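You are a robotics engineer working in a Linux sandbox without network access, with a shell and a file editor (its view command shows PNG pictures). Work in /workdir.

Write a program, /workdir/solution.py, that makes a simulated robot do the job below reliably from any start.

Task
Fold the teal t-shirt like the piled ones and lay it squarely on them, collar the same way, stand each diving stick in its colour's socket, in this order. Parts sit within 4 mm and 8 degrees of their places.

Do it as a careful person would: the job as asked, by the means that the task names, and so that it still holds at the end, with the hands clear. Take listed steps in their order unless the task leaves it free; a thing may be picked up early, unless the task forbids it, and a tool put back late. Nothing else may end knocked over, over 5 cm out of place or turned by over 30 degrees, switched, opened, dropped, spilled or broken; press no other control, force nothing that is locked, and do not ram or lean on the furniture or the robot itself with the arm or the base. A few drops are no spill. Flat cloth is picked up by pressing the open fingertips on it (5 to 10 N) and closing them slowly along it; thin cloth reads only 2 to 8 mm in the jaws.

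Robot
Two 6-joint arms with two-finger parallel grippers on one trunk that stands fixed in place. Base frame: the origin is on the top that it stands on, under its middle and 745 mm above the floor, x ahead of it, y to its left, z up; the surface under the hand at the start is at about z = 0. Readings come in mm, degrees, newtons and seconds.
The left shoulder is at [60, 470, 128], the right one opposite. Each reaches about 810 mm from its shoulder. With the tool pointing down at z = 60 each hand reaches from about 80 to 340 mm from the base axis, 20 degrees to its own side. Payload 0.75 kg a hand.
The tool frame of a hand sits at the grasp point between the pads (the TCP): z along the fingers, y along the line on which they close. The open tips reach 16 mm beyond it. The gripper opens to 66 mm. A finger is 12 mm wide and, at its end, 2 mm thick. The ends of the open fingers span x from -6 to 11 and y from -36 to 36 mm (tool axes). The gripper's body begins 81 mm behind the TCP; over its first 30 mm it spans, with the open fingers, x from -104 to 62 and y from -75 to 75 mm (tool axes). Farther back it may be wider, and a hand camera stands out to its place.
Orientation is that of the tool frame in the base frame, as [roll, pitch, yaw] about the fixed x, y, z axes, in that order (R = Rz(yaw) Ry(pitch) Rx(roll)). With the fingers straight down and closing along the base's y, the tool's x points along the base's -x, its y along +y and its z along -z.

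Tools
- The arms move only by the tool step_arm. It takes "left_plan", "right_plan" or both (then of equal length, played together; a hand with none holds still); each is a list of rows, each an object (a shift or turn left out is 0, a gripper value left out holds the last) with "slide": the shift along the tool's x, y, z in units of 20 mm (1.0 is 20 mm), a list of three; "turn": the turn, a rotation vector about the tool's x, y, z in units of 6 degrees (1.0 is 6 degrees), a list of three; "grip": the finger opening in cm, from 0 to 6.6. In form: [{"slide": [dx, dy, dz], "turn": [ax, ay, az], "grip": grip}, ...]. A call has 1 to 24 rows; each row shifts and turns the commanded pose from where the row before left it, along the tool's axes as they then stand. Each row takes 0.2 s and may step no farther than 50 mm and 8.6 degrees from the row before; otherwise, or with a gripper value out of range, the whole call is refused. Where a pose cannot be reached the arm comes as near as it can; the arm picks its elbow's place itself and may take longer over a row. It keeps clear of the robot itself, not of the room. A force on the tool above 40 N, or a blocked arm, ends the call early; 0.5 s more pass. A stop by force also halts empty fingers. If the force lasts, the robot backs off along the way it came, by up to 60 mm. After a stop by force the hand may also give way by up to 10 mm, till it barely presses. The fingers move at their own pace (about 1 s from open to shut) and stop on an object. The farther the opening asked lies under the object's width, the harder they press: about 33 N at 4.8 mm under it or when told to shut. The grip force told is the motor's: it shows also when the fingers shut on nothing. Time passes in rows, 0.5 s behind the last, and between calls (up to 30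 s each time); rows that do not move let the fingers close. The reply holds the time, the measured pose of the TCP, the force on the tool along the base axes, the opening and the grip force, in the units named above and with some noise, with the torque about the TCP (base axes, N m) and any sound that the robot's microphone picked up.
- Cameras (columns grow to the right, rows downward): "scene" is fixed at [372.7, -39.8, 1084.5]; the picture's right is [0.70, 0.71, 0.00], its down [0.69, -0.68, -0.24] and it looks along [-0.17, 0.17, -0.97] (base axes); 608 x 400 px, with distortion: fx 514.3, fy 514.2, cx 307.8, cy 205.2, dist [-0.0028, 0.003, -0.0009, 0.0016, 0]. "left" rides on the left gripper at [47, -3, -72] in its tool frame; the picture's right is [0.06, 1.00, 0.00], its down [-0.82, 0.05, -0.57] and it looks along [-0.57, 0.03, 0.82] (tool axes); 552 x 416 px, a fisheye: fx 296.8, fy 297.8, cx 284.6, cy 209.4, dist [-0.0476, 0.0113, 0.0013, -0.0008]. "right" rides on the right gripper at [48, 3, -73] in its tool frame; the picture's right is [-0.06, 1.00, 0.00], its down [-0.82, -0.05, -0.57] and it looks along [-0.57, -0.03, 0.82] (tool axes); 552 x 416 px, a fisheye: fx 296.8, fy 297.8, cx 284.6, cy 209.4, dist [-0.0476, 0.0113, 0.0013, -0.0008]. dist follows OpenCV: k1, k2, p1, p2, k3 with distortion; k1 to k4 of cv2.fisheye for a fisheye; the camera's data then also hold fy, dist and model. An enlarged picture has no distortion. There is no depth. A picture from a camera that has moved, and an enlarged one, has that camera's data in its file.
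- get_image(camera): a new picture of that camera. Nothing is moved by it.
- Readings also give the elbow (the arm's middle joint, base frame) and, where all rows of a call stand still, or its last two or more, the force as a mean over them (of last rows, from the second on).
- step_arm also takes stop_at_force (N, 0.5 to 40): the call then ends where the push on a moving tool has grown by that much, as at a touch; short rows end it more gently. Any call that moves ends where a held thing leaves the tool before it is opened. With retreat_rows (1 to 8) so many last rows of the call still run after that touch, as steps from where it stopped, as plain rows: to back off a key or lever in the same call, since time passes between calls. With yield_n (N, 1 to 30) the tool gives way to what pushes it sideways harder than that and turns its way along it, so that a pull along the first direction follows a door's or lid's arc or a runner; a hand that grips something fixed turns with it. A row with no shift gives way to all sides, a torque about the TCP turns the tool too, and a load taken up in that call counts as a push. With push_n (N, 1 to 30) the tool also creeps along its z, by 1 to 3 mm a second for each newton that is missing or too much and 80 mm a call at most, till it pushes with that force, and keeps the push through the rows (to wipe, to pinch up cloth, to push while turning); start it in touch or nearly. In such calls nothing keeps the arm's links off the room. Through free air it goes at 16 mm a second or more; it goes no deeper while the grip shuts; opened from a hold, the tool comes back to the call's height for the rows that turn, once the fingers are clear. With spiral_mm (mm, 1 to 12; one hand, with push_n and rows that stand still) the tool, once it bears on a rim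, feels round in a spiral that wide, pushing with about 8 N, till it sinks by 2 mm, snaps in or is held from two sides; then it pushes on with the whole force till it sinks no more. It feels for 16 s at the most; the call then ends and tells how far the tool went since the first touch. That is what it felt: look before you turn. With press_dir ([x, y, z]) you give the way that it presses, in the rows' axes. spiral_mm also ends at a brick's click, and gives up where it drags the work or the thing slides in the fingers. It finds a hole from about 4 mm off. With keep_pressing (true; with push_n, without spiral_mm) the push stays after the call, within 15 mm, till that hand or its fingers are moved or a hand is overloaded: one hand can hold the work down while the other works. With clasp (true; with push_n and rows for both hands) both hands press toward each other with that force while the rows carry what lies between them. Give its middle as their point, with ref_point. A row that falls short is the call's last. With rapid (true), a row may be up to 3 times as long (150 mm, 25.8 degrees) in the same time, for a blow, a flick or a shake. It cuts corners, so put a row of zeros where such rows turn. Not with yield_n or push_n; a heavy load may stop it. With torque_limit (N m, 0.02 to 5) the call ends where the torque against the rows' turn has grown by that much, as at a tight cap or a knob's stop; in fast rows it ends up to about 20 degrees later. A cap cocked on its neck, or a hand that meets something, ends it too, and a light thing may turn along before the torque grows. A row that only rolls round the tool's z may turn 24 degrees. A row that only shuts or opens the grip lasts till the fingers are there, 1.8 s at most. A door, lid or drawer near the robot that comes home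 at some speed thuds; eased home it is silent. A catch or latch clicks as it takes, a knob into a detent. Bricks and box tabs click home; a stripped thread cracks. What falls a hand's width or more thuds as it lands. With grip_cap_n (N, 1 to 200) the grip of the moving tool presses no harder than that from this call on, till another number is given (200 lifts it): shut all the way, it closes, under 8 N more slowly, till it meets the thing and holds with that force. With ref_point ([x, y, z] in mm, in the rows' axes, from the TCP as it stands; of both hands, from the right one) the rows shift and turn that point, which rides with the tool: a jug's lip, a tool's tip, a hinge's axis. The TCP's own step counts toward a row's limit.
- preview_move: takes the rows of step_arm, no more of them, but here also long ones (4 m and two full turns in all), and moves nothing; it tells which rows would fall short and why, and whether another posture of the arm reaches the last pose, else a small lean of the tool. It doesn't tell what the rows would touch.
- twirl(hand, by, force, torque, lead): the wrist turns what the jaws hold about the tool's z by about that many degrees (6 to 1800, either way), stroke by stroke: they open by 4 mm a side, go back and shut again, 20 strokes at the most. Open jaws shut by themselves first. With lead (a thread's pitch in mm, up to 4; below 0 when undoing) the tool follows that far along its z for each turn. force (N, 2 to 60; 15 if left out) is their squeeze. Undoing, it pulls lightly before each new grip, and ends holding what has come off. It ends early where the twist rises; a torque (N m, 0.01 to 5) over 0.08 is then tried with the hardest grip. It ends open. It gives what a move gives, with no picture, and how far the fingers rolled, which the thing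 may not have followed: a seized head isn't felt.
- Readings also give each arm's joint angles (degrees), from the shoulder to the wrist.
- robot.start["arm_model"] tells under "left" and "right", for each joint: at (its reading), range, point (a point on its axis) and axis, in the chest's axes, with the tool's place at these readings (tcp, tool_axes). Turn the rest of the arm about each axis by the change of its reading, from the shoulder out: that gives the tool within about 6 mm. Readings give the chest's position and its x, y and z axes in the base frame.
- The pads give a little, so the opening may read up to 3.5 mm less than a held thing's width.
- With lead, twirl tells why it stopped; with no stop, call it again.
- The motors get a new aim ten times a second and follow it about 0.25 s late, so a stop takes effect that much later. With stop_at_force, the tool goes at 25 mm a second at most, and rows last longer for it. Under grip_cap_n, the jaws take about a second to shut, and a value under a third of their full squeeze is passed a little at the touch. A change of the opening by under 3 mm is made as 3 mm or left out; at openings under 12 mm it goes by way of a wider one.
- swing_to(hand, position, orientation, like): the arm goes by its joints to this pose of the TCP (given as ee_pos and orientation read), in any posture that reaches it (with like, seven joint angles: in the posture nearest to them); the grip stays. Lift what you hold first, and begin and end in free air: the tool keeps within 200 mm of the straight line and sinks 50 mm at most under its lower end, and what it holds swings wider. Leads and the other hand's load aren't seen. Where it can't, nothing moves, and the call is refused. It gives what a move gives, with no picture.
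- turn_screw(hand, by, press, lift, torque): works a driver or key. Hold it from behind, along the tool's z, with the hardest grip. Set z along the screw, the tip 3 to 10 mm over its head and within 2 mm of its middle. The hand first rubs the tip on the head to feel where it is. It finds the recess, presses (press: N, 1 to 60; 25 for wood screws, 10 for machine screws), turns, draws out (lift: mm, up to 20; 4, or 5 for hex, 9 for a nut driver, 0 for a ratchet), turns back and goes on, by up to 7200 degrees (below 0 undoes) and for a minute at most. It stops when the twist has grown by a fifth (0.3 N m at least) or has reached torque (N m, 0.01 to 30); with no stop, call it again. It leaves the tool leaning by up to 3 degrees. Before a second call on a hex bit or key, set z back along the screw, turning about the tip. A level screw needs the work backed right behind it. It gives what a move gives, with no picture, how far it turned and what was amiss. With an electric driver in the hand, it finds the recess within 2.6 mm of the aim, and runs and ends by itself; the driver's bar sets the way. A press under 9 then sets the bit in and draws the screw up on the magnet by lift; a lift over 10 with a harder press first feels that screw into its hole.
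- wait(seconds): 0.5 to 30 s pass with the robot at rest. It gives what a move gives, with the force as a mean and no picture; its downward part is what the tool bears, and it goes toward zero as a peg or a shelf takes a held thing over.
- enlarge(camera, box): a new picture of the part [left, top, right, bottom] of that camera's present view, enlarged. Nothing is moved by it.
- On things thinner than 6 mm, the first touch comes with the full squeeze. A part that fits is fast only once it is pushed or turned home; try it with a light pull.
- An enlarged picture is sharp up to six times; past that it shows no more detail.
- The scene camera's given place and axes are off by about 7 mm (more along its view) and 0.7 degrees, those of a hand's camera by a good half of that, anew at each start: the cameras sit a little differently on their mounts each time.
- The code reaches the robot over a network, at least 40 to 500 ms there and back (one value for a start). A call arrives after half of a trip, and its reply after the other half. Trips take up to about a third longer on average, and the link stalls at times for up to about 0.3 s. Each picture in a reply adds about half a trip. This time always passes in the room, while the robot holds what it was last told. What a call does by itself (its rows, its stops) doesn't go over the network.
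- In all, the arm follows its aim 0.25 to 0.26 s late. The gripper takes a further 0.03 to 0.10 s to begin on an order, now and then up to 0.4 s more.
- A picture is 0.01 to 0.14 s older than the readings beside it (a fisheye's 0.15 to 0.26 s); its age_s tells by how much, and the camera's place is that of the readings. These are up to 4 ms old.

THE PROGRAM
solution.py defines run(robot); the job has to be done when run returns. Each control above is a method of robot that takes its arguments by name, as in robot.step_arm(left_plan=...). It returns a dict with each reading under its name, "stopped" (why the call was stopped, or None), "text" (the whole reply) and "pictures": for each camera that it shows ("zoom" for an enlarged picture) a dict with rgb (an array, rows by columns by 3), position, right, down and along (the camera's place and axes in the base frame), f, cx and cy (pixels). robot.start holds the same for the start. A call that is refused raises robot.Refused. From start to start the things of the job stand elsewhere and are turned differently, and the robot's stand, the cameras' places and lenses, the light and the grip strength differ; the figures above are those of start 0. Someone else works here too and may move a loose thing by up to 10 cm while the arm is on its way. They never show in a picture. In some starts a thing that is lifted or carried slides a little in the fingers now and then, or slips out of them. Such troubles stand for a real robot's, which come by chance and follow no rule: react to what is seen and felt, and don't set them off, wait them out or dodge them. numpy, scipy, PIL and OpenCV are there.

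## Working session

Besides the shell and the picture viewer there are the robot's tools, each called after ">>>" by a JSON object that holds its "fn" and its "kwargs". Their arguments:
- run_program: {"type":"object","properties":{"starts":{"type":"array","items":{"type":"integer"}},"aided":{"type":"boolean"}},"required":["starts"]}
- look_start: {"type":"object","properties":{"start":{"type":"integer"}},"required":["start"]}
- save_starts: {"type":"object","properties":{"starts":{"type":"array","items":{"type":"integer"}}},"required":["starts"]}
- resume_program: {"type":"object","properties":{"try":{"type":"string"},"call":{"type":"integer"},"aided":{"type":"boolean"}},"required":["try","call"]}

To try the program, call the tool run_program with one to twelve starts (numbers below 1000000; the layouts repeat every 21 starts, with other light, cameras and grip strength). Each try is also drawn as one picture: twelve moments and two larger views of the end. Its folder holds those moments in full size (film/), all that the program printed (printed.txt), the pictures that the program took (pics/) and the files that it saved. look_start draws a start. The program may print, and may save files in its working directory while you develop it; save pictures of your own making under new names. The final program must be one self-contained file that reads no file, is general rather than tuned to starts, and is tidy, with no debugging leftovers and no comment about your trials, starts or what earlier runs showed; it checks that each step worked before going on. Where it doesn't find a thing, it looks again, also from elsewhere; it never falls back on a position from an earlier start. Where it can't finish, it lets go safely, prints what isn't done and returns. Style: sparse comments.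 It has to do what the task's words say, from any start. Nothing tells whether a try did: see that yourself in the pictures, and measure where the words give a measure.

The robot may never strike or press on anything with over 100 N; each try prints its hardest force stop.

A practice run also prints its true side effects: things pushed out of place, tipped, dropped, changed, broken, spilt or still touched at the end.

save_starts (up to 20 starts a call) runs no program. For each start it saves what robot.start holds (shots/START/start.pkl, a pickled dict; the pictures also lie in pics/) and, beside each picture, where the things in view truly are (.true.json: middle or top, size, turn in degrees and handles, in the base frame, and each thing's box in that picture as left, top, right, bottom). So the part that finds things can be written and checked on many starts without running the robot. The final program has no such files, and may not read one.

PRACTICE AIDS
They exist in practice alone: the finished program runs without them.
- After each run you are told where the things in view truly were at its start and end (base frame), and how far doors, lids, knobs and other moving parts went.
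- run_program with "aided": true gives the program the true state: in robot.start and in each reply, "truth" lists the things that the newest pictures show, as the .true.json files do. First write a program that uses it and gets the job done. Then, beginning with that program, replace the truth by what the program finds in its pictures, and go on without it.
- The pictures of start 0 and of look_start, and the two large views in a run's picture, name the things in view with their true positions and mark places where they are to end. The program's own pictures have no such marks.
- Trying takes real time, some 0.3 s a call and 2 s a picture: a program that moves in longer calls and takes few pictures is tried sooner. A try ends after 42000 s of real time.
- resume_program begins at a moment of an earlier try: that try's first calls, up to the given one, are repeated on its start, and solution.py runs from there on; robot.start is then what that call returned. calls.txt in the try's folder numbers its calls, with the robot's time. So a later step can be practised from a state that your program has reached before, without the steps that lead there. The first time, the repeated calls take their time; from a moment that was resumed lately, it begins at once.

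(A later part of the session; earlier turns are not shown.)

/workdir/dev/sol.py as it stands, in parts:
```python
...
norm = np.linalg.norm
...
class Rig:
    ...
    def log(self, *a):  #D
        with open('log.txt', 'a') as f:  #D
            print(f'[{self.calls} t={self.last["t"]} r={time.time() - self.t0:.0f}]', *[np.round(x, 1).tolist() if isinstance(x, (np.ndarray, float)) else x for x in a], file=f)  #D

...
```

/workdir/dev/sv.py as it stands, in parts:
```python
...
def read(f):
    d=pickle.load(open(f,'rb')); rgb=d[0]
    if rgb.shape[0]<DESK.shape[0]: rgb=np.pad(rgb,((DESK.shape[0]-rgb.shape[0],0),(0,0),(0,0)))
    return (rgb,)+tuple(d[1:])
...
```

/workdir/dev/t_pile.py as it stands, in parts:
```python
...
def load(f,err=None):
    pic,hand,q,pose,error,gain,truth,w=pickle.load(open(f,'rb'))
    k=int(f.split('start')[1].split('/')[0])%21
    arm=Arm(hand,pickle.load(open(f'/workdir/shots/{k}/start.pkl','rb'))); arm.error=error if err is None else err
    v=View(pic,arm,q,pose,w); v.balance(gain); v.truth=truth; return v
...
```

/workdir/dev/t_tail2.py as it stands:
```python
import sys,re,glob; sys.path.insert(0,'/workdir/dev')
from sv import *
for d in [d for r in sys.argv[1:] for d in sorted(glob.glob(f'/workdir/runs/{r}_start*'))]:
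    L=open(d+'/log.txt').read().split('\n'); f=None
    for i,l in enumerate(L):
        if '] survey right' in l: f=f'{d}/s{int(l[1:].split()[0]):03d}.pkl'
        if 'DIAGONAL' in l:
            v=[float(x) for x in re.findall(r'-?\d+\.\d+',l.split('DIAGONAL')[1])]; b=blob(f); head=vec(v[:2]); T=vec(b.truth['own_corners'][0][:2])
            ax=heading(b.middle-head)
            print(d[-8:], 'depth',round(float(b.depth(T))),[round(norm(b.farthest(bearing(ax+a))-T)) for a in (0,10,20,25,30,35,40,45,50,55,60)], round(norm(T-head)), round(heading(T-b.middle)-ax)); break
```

```bash
cd /workdir/dev && for k in 96 95; do echo == $k; awk '/\] plan (pink|yellow|green|purple|red|blue)/{on=1} on' /workdir/runs/015_start$k/log.txt | grep -E "plan|in hand|mouth|low off|shut|there" | sed 's/ t=[0-9.]* r=[0-9]*//' | cut -c1-150 | head -60; done
```

```text
== 96
[293] plan pink [14, 13, 12, 19, 17, 15, 12]
[296]   there pink [100.0, 0.0]
[298] shut l:[409, 265, 4] F[-7, 6, 15] w17.6 g29.9 
[302]   in hand [0.2, -0.5, 0.4] 0.4 [False, True]
[302]   mouth [1.2, -2.1] 0.5906869
[307]   low off [-0.4, 1.0, 6.3] TRUE [0.0, 0.0] 7.0 tilt 1 cam [0.9, 0.4]
[314] plan yellow [5, 11, 15, 12]
[318]   there yellow [100.0, 0.0]
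[320] shut l:[529, 93, 0] F[5, -2, 6] w17.6 g29.9 
[324]   in hand [2.3, 1.4, -1.5] 1.2 [True, True]
[324]   mouth [2.3, 0.3] 0.81770396
[327]   low off [-0.3, -0.2, 8.5] TRUE [3.0, 0.0] 11.0 tilt 1 cam [0.8, 0.7]
[334] plan green [-36, -7, 15, 13]
[337]   there green [100.0, 0.0]
[339] shut l:[383, 64, 1] F[-4, 4, 11] w17.6 g30.1 
[343]   in hand [-2.5, -0.9, -3.5] 1.0 [True, True]
[343]   mouth [-4.1, 0.5] 0.71762204
[348]   low off [-0.6, 1.5, 5.9] TRUE [-3.0, -1.0] 9.0 tilt 1 cam [-0.7, -0.7]
[355] plan purple [12, 16, 14, 12]
[359]   there purple [100.0, 0.0]
[361] shut l:[467, 33, 2] F[-6, 5, 10] w17.6 g30.3 
[365]   in hand [7.9, 1.8, -0.9] 4.3 [True, True]
[365] plan purple [12, 16, 14, 12]
[371] plan purple [13, 16, 14, 12]
[374]   there purple [100.0, 0.0]
[376] shut l:[469, 29, 2] F[-6, 4, 9] w17.6 g30.3 
[380]   in hand [8.0, 1.5, -0.9] 4.3 [True, True]
[380] plan purple [13, 16, 14, 12]
[386] plan purple [11, 16, 14, 12]
[390] shut l:[470, 31, 2] F[-8, 8, 10] w17.6 g30.4 
[395]   in hand [8.1, 2.0, -1.9] 4.5 [True, True]
[395] plan purple [11, 16, 14, 12]
[401] plan red [15, 15, 14, 12, 17, 14, 12]
[403]   there red [100.0, 0.0]
[405] shut l:[466, 174, 2] F[0, -3, 10] w17.6 g29.6 
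[409]   in hand [1.3, -0.9, -1.4] 0.1 [True, True]
[409]   mouth [1.2, -0.7] 0.6440198
[414]   low off [-0.8, 0.6, 5.7] TRUE [-0.6, 1.1] 9.0 tilt 180 cam [0.7, 0.7]
[420] plan blue [-3, 9, 2, -1, -3]
[424]   there blue [100.0, 0.0]
[426] shut l:[513, 267, 3] F[-2, 2, 8] w17.8 g30.1 
[432]   in hand [-0.2, -0.5, 0.4] 0.6 [True, True]
[432]   mouth [1.4, 0.8] 0.6886058
[437]   low off [-2.0, 0.7, 6.0] TRUE [-1.4, 1.1] 7.0 tilt 1 cam [-0.0, 1.0]
[445] plan purple [19, 16, 14, 12]
[449]   there purple [100.0, 0.0]
[451] shut l:[473, 29, 3] F[-3, 4, 8] w17.6 g29.9 
[455]   in hand [-0.7, -0.4, -0.3] 0.3 [True, True]
[455]   mouth [-2.2, 0.3] 0.8501197
[458]   low off [0.3, 0.1, 7.2] TRUE [-2.4, -0.1] 9.0 tilt 0 cam [-0.5, -0.9]
== 95
[198] plan pink [-7, 7, 9, 8, 12, 11, 10, 9]
[201]   there pink [0.0, 0.0]
[204] plan pink [-7, 8, 9, 8, 13, 12, 10, 9]
[208]   there pink [100.0, 0.0]
[210] shut l:[421, 417, 5] F[-4, 0, 7] w17.6 g31.9 
[214]   in hand [0.0, -0.1, -1.7] 0.5 [False, True]
[214]   mouth [1.6, -0.6] 0.62347937
[217]   low off [-0.8, -0.0, 7.6] TRUE [0.0, -1.0] 11.0 tilt 1 cam [0.8, 0.7]
[225] plan yellow [3, 11, 15, 13]
[229]   there yellow [100.0, 0.0]
[231] shut l:[523, 200, 2] F[2, 0, 9] w17.6 g31.6 
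[235]   in hand [0.5, 2.3, -4.1] 0.8 [True, True]
[235]   mouth [0.0, -1.7] 0.6533174
[240]   low off [-1.6, -1.7, 6.9] TRUE [1.0, -2.0] 12.0 tilt 1 cam [0.4, 0.9]
[245]   low off [-0.6, 0.5, 8.8] TRUE [1.0, -1.0] 8.0 tilt 1 cam [0.4, 0.9]
[250]   low off [0.1, 3.0, 8.3] TRUE [2.0, 1.0] 8.0 tilt 1 cam [0.4, 0.9]
[255]   low off [-1.6, -2.1, 8.8] TRUE [0.0, -4.0] 9.0 tilt 1 cam [0.4, 0.9]
[262]   low off [-2.2, 2.0, 7.4] TRUE [0.0, 1.0] 7.0 tilt 1 cam [0.4, 0.9]
[267]   low off [1.7, -1.4, 8.1] TRUE [4.0, -3.0] 9.0 tilt 1 cam [0.4, 0.9]
[273]   in hand [1.2, 3.0, 10.9] 4.7 [True, True]
[273] plan yellow [3, 11, 15, 13]
[280] plan yellow [4, 10, 15, 13]
[284]   there yellow [100.0, 0.0]
[286] shut l:[525, 207, 2] F[0, 0, 10] w17.6 g32.2 
[291]   in hand [2.1, 1.9, -4.2] 1.0 [True, True]
[291]   mouth [-1.0, 1.6] 0.54847836
[294]   low off [0.6, 0.5, 7.7] TRUE [1.0, 2.0] 14.0 tilt 1 cam [0.4, 0.9]
[301] plan green [3, 10, 11, -41, -2, -6, -6, -41]
[304]   there green [100.0, 0.0]
[306] shut l:[434, 242, 2] F[-4, 2, 15] w17.6 g32.4 
[311]   in hand [-0.8, -10.6, -3.3] 5.8 [True, True]
[311] plan green [3, 10, 11, -41, -2, -6, -6, -41]
[318] plan green [3, 11, 12, -41, -4, -7, -7, -41]
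[321]   there green [100.0, 0.0]
[323] shut l:[433, 242, 2] F[-6, 3, 16] w17.6 g32.0 
[328]   in hand [3.1, 0.6, -4.3] 1.2 [True, True]
[328]   mouth [-0.2, 0.5] 0.7395612
[333]   low off [-2.4, -2.1, 6.6] TRUE [-2.0, 1.0] 12.0 tilt 1 cam [0.2, 1.0]
[341] plan purple [-1, -3, -12, -15, -3, -12, -15]
[344]   there purple [100.0, 0.0]
[346] shut l:[478, 249, 5] F[-4, 3, 14] w17.6 g32.2 
[350]   in hand [-0.9, -0.6, -1.4] 0.7 [True, True]
[350]   mouth [-0.1, 2.0] 0.61230826
[355]   low off [-0.7, 0.9, 6.3] TRUE [0.0, 3.0] 11.0 tilt 0 cam [-0.8, -0.6]
[363] plan red [11, 12, 11, 10, 19, 17, 15, 13]
[366]   there red [100.0, 0.0]
[368] shut l:[459, 409, 5] F[-8, 0, 14] w17.6 g31.9 
[372]   in hand [0.1, -0.1, -0.6] 0.2 [False, True]
[372]   mouth None 0.40232748
[399] plan blue [19, 17, 15, 10, 13, 12, 10, 9]
[402]   there blue [100.0, 0.0]
[404] shut l:[514, 393, 5] F[-10, 2, 16] w17.6 g32.3 
[407]   in hand [-0.0, 0.0, -1.4] 0.4 [False, True]
[407]   mouth [0.0, -0.2] 0.6054003
[412]   low off [-1.5, -1.0, 5.6] TRUE [0.0, -1.0] 9.0 tilt 1 cam [0.7, 0.7]
[426] plan red []
[428] plan red []
[430] plan red []
[436] plan red []
[438] plan red []
```

```bash
cd /workdir/dev && cat vt.py | head -20; python - <<'E'
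import pickle,glob
for f in ['015_start96/v365','015_start96/v380','015_start96/v455','015_start95/v311','015_start95/v273','015_start95/v372','015_start95/v235']:
    d=pickle.load(open(f'/workdir/runs/{f}.pkl','rb')); T=d[6]
    c={'365':'purple','380':'purple','455':'purple','311':'green','273':'yellow','372':'red','235':'yellow'}[f[-3:]]
    print(f,{k:v for k,v in T[c+' diving stick'].items() if k not in('name','box','size')}, d[2].round())
E
python vt.py /tmp/a.png 4 480 /workdir/runs/015_start96/v{365,380,455}.pkl /workdir/runs/015_start95/v{311,328,273,372,235}.pkl
```

```text
"""vt.py OUT COLS W files.pkl : tile raw views"""
import sys,pickle,cv2,numpy as np,os
def tile(ims,cols,W):
    ims=[cv2.resize(i,(W,int(i.shape[0]*W/i.shape[1])),interpolation=cv2.INTER_AREA if i.shape[1]>W else cv2.INTER_CUBIC) for i in ims]
    H=max(i.shape[0] for i in ims); ims=[np.pad(i,((0,H-i.shape[0]),(0,0),(0,0))) for i in ims]
    while len(ims)%cols: ims.append(np.zeros_like(ims[0]))
    return np.vstack([np.hstack(ims[i:i+cols]) for i in range(0,len(ims),cols)])
if __name__=='__main__':
    ims=[]
    for f in sys.argv[4:]:
        im=pickle.load(open(f,'rb'))[0]['rgb'][...,::-1].copy(); cv2.putText(im,'/'.join(f.split('/')[-2:])[:-4],(3,14),0,.55,(0,0,255),1); ims.append(im)
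    cv2.imwrite(sys.argv[1],tile(ims,int(sys.argv[2]),int(sys.argv[3])))
015_start96/v365 {'centre': [257.0, 212.0, 205.0], 'yaw': 9.0, 'tilt': 1, 'foot_top_z': [145.0, 266.0]} [ 85. -13. 116. -53.  85. -73.]
015_start96/v380 {'centre': [257.0, 211.0, 204.0], 'yaw': 9.0, 'tilt': 1, 'foot_top_z': [144.0, 264.0]} [ 84. -13. 116. -52.  85. -73.]
015_start96/v455 {'centre': [252.0, 223.0, 207.0], 'yaw': 59.0, 'tilt': 1, 'foot_top_z': [147.0, 267.0]} [ 72.   5.  89. -32. 113. -50.]
015_start95/v311 {'centre': [243.0, 397.0, 204.0], 'yaw': -101.0, 'tilt': 1, 'foot_top_z': [144.0, 265.0]} [-25. -20. 128.  46. 111.  51.]
015_start95/v273 {'centre': [289.0, 392.0, 201.0], 'yaw': -111.0, 'tilt': 0, 'foot_top_z': [141.0, 261.0]} [-17.  -6. 116.  45. 112.  49.]
015_start95/v372 {'centre': [337.0, 399.0, 207.0], 'yaw': -122.0, 'tilt': 1, 'foot_top_z': [146.0, 267.0]} [ -7.  -1.  97.  30. 110.  52.]
015_start95/v235 {'centre': [290.0, 399.0, 203.0], 'yaw': -111.0, 'tilt': 0, 'foot_top_z': [143.0, 263.0]} [-18.  -6. 115.  44. 112.  49.]
```

View /tmp/a.png

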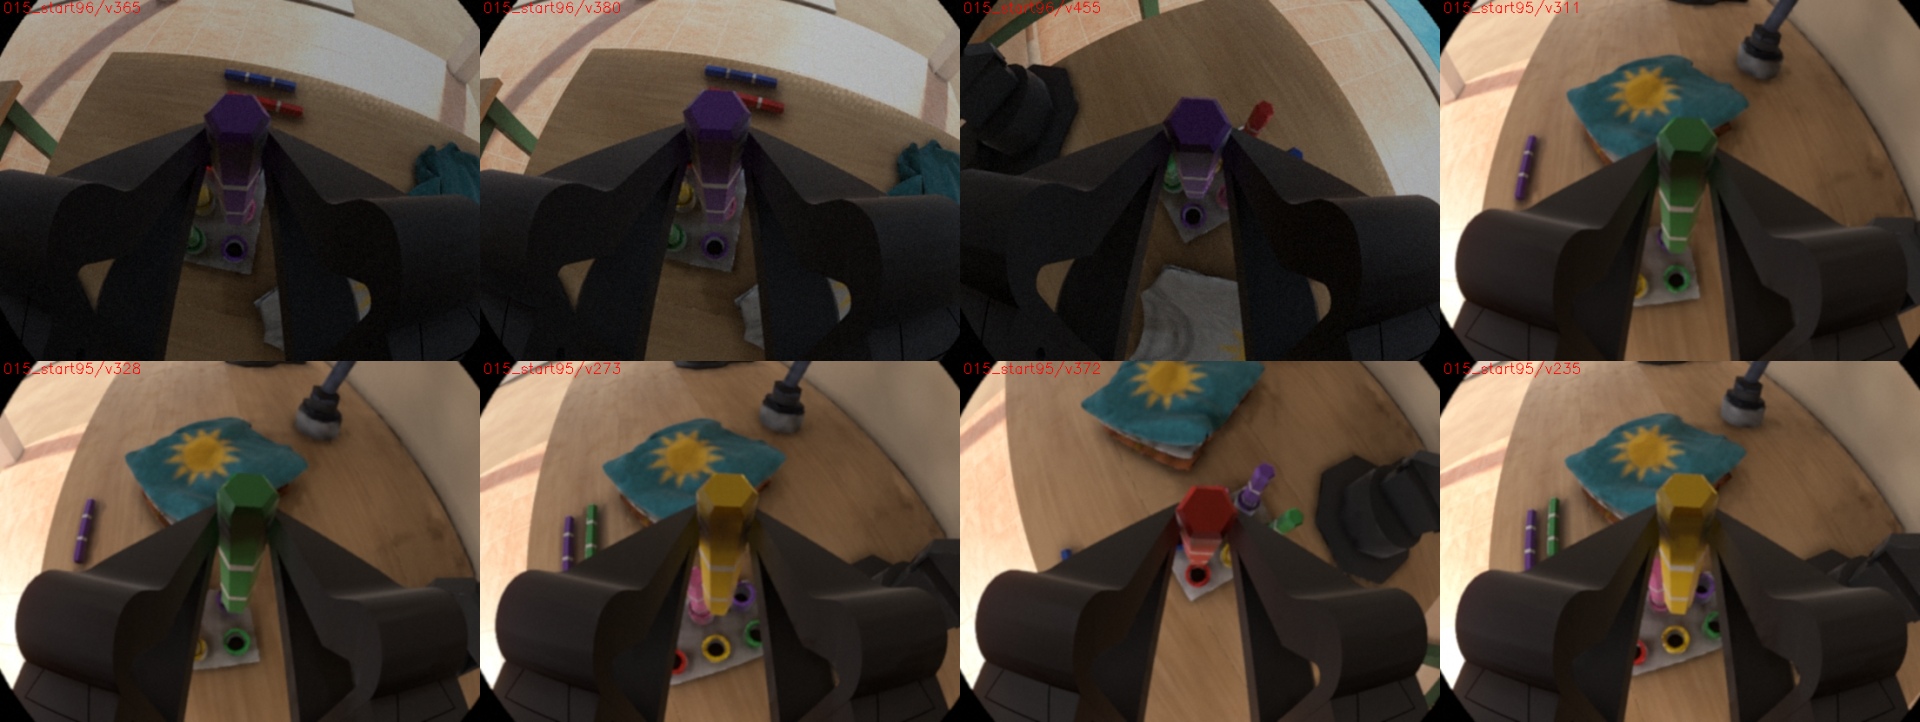

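```bash
cd /workdir/dev && grep -E "^\[(24[0-9]|25[0-9]|26[0-9]|29[4-9]) " /workdir/runs/015_start95/log.txt | sed 's/ t=[0-9.]* r=[0-9]*//' | cut -c1-130; python - <<'E'
import re,glob
# per first press: true offset, success
import numpy as np
rows=[]
for d in sorted(glob.glob('/workdir/runs/01[35]_start*')):
    L=open(d+'/log.txt').read().split('\n')
    for i,l in enumerate(L):
        m=re.search(r'low off \[(.*?)\] TRUE \[(.*?)\] (\S+) tilt (\S+) cam \[(.*?)\]',l)
        if m:
            h=[]
            for x in L[i+1:i+8]:
                if 'pressed' in x: h.append(float(x.split('pressed')[1].split()[0]))
                elif 'STOP' not in x: break
            if h: rows.append((d[-8:],np.array(eval(m[1])),np.array(eval(m[2])),np.array(eval(m[5])),h[-1]))
for lo,hi in ((0,1.1),(1.1,2.1),(2.1,3.1),(3.1,4.1),(4.1,20)):
    s=[r for r in rows if lo<=np.linalg.norm(r[2])<hi]; print(lo,hi,len(s),sum(r[4]<17 for r in s))
for r in rows:
    if r[4]>=17: print(r[0],r[1],r[2],'along cam',(r[2]@r[3]).round(1),r[4])
E
```

```text
[240]   low off [-1.6, -1.7, 6.9] TRUE [1.0, -2.0] 12.0 tilt 1 cam [0.4, 0.9]
[241]   pressed 30.7 [1.9, 1.2, 4.1] 17.6
[242]   pressed 30.4 [-1.1, 0.9, 7.6] 17.6
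[245]   low off [-0.6, 0.5, 8.8] TRUE [1.0, -1.0] 8.0 tilt 1 cam [0.4, 0.9]
[246]   pressed 36.0 [-0.1, 1.2, 11.1] 17.6
[247]   pressed 36.0 [-0.8, 1.0, 9.4] 17.6
[250]   low off [0.1, 3.0, 8.3] TRUE [2.0, 1.0] 8.0 tilt 1 cam [0.4, 0.9]
[251]   pressed 36.2 [0.4, -1.1, 8.3] 17.6
[252]   pressed 36.2 [-0.2, -0.1, 8.9] 17.6
[255]   low off [-1.6, -2.1, 8.8] TRUE [0.0, -4.0] 9.0 tilt 1 cam [0.4, 0.9]
[256]   pressed 35.9 [1.5, 1.4, 9.1] 17.6
[257]   pressed 35.8 [0.9, 0.5, 8.8] 17.6
[262]   low off [-2.2, 2.0, 7.4] TRUE [0.0, 1.0] 7.0 tilt 1 cam [0.4, 0.9]
[263]   pressed 36.0 [0.6, 1.9, 12.0] 17.6
[264]   pressed 36.1 [1.2, 0.6, 8.2] 17.6
[267]   low off [1.7, -1.4, 8.1] TRUE [4.0, -3.0] 9.0 tilt 1 cam [0.4, 0.9]
[268]   pressed 35.9 [2.8, 0.6, 7.9] 17.6
[269]   pressed 35.9 [-0.4, 1.2, 9.6] 17.6
[294]   low off [0.6, 0.5, 7.7] TRUE [1.0, 2.0] 14.0 tilt 1 cam [0.4, 0.9]
[295]   pressed 28.0 [0.9, 0.1, 4.4] 17.6
[296]   pressed 16.1 [1.2, 0.4, 4.2] 17.6
[297]   pressed 1.3 [0.4, 0.4, 5.2] 17.6
0 1.1 50 44
1.1 2.1 45 35
2.1 3.1 52 35
3.1 4.1 23 15
4.1 20 35 4
_start65 [0.3 0.9 5.8] [ 2. -1.] along cam 1.5 34.1
_start65 [-0.8 -0.2  8.6] [ 0. -2.] along cam -0.8 35.8
_start65 [2.6 1.1 8.6] [ 4. -1.] along cam 3.3 35.8
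_start65 [-2.8 -0.6  8.7] [-2. -2.] along cam -2.6 35.0
_start65 [-0.6  0.8  6.4] [-3. -3.] along cam 4.2 31.7
_start65 [-0.3 -0.4  9.5] [-2. -3.] along cam 3.3 35.8
_start65 [-3.6 -1.9  8.5] [-6. -5.] along cam 7.9 36.1
_start65 [0.  0.2 6.7] [ 1.4 -0.9] along cam 0.6 31.8
_start65 [-0.2 -0.   8.1] [ 0.4 -0.9] along cam -0.3 39.4
_start65 [4.4 2.3 9.7] [5.4 1.1] along cam 5.1 35.8
_start65 [-3.1 -0.4  8.3] [-1.6 -1.9] along cam -2.4 33.5
_start66 [ 0.1 -0.1  7.6] [0. 4.] along cam -3.6 31.0
_start66 [ 1.2 -1.7  9.7] [1. 4.] along cam -4.0 35.9
_start75 [-0.9  0.9  6.8] [-1. -1.] along cam -1.3 28.6
_start75 [ 2.7 -1.   9.2] [ 1. -4.] along cam -0.7 38.8
_start75 [4.  1.8 8.9] [ 3. -1.] along cam 2.3 35.9
_start75 [-1.8 -2.   8.9] [-3. -4.] along cam -4.3 36.3
_start79 [-0.6 -0.1  7.1] [-6. -1.] along cam 5.8 30.9
_start79 [-0.2 -0.2  8.8] [-5. -2.] along cam 4.6 36.2
_start79 [-3.  -1.1  9.6] [-8. -2.] along cam 7.4 36.2
_start79 [ 3.9 -3.6 10.7] [-3. -4.] along cam 1.8 35.7
_start79 [ 0.4 -4.8 11.4] [-6. -6.] along cam 4.2 35.9
_start79 [0.1 3.6 7.9] [-6.  2.] along cam 6.4 35.1
_start79 [0.2 0.  8.3] [-6. -1.] along cam 5.9 35.1
_start79 [-1.1  0.4  7.4] [-7. -1.] along cam 7.0 36.0
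_start81 [-0.6  0.5  6.6] [-0.6 -0.9] along cam -1.1 31.3
_start87 [-0.1  1.4  5.6] [ 1. -1.] along cam 0.7 30.1
_start87 [-0.6 -0.2  7.7] [ 0. -3.] along cam -0.9 36.4
_start87 [5.2 0.6 8.6] [ 6. -1.] along cam 5.0 35.7
_start87 [-3.1  0.3  8.7] [-2. -2.] along cam -2.6 33.5
_start87 [-2.3  3.5  7.4] [-1.  1.] along cam -0.7 38.5
_start87 [ 3.  -4.7  8.9] [ 4. -6.] along cam 1.2 36.2
_start87 [-0.8 -1.2  5.8] [2. 1.] along cam -2.2 30.4
_start87 [ 0.1 -0.9  7.4] [3. 2.] along cam -3.6 36.7
_start87 [-2.5 -1.5  8.2] [0. 1.] along cam -0.6 35.8
_start87 [ 2.8 -0.2  8.5] [5. 3.] along cam -5.8 36.0
_start87 [ 1.6 -4.   8.3] [ 5. -1.] along cam -3.4 36.0
_start87 [-2.9  1.9  8.2] [0. 4.] along cam -2.8 35.7
_start87 [-0.9  0.3  6.6] [0. 1.] along cam -0.5 34.5
_start87 [ 0.2 -0.4  9.4] [1. 0.] along cam -0.9 35.9
_start87 [-2.9 -3.2  9. ] [-2. -2.] along cam 2.6 36.2
_start87 [2.9 0.6 9.3] [4. 1.] along cam -4.0 35.9
_start87 [ 1.4 -6.6  8. ] [ 2. -5.] along cam 0.2 36.0
_start87 [0.2 0.6 6.8] [-4.  1.] along cam 4.0 29.5
_start88 [-1.5  0.5  6.4] [-1.  3.] along cam 2.8 31.3
_start89 [ 0.6 -1.3  7.2] [1.4 0.9] along cam -1.3 31.6
_start89 [ 1.8 -2.   8.9] [2.4 0.9] along cam -1.8 35.8
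_start95 [-1.6 -1.7  6.9] [ 1. -2.] along cam -1.4 30.4
_start95 [-0.6  0.5  8.8] [ 1. -1.] along cam -0.5 36.0
_start95 [0.1 3.  8.3] [2. 1.] along cam 1.7 36.2
_start95 [-1.6 -2.1  8.8] [ 0. -4.] along cam -3.6 35.8
_start95 [-2.2  2.   7.4] [0. 1.] along cam 0.9 36.1
_start95 [ 1.7 -1.4  8.1] [ 4. -3.] along cam -1.1 35.9
_start97 [-0.6  1.7  5.7] [3. 3.] along cam 4.2 30.8
_start97 [ 1.8 -1.4  8.8] [ 4. -1.] along cam 1.6 36.3
_start97 [1.1 3.6 8.5] [4. 4.] along cam 5.6 35.9
_start97 [-1.3  1.5  4.5] [0.6 1.9] along cam 1.7 32.1
_start97 [ 2.1 -0.9  7.5] [ 2.6 -0.1] along cam 1.5 36.1
_start97 [4.  2.6 8.5] [3.6 3.9] along cam 5.3 36.3
_start97 [-0.7 -2.8  8.7] [-0.4 -2.1] along cam -1.9 32.7
_start97 [-1.1  2.7  8.3] [-1.4  2.9] along cam 1.5 38.8
_start97 [ 1.7 -1.   7.8] [ 2.6 -0.1] along cam 1.7 36.3
_start97 [-1.3  1.7  6. ] [-0.4  2.9] along cam 1.7 34.6
_start97 [-1.9  0.8  7.6] [-0.4  1.9] along cam 1.0 36.0
_start97 [3.9 3.  8.1] [3.6 3.9] along cam 5.3 36.2
_start97 [1.7 0.9 7.1] [2.4 1.9] along cam 1.9 32.9
_start97 [ 2.  -0.7  9.9] [ 2.4 -0.1] along cam -0.3 36.0
_start97 [2.4 3.  9.9] [3.4 3.9] along cam 3.6 36.2
_start97 [ 0.5 -3.2 10.3] [ 1.4 -2.1] along cam -2.1 36.0
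_start97 [-1.7 -1.   9.3] [-1.6  0.9] along cam 1.1 32.6
_start97 [5.6 0.  8.2] [5.4 0.9] along cam 0.4 39.2
_start98 [-0.1  1.1  6.4] [0. 6.] along cam 6.0 31.4
```

```bash
cd /workdir/dev
python t_tail2.py 013 015 | tail -24 | cut -c1-120
```

```text
_start64 depth -6 [7, 6, 6, 6, 6, 5, 5, 5, 5, 8, 8] 432 15
_start65 depth 3 [6, 5, 3, 3, 3, 2, 3, 3, 5, 10, 16] 453 12
_start66 depth -4 [16, 14, 14, 13, 11, 11, 11, 9, 7, 6, 7] 423 13
_start69 depth -4 [7, 11, 13, 14, 14, 14, 16, 18, 18, 19, 22] 440 7
_start72 depth -2 [3, 5, 7, 7, 11, 11, 13, 15, 19, 23, 34] 433 7
_start73 depth 3 [1, 8, 10, 12, 14, 16, 20, 22, 23, 25, 27] 448 8
_start75 depth -2 [7, 5, 3, 4, 4, 5, 7, 9, 11, 15, 17] 458 11
_start77 depth -4 [5, 4, 5, 7, 7, 9, 11, 11, 13, 15, 19] 438 15
_start79 depth -7 [45, 12, 14, 16, 18, 20, 20, 22, 24, 26, 28] 446 16
_start80 depth -7 [86, 29, 26, 26, 26, 24, 24, 22, 22, 18, 10] 404 20
_start81 depth -6 [7, 7, 8, 8, 10, 12, 12, 14, 16, 18, 26] 442 6
_start82 depth -3 [10, 10, 6, 6, 6, 4, 4, 4, 4, 4, 5] 444 14
start101 depth -18 [81, 75, 70, 68, 66, 66, 64, 62, 133, 133, 135] 372 13
start104 depth -7 [9, 11, 13, 13, 15, 17, 19, 21, 22, 28, 39] 448 7
_start84 depth -6 [18, 15, 14, 10, 10, 10, 8, 8, 8, 6, 5] 454 16
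_start87 depth -3 [82, 26, 24, 23, 23, 21, 19, 17, 17, 13, 7] 412 20
_start88 depth 3 [50, 47, 42, 36, 31, 16, 9, 7, 1, 15, 31] 391 12
_start89 depth -3 [5, 8, 10, 12, 12, 14, 18, 18, 20, 22, 26] 442 12
_start91 depth 2 [4, 1, 2, 2, 4, 4, 6, 6, 8, 14, 26] 452 5
_start94 depth -4 [10, 4, 4, 4, 6, 6, 8, 10, 10, 16, 24] 461 6
_start95 depth -9 [10, 9, 11, 12, 14, 14, 16, 16, 16, 18, 22] 453 13
_start96 depth -2 [8, 6, 4, 4, 4, 6, 6, 8, 8, 10, 14] 447 16
_start97 depth -4 [12, 10, 8, 8, 6, 6, 5, 5, 5, 4, 5] 432 20
_start98 depth -2 [4, 5, 5, 7, 7, 9, 9, 11, 13, 15, 17] 450 8
```

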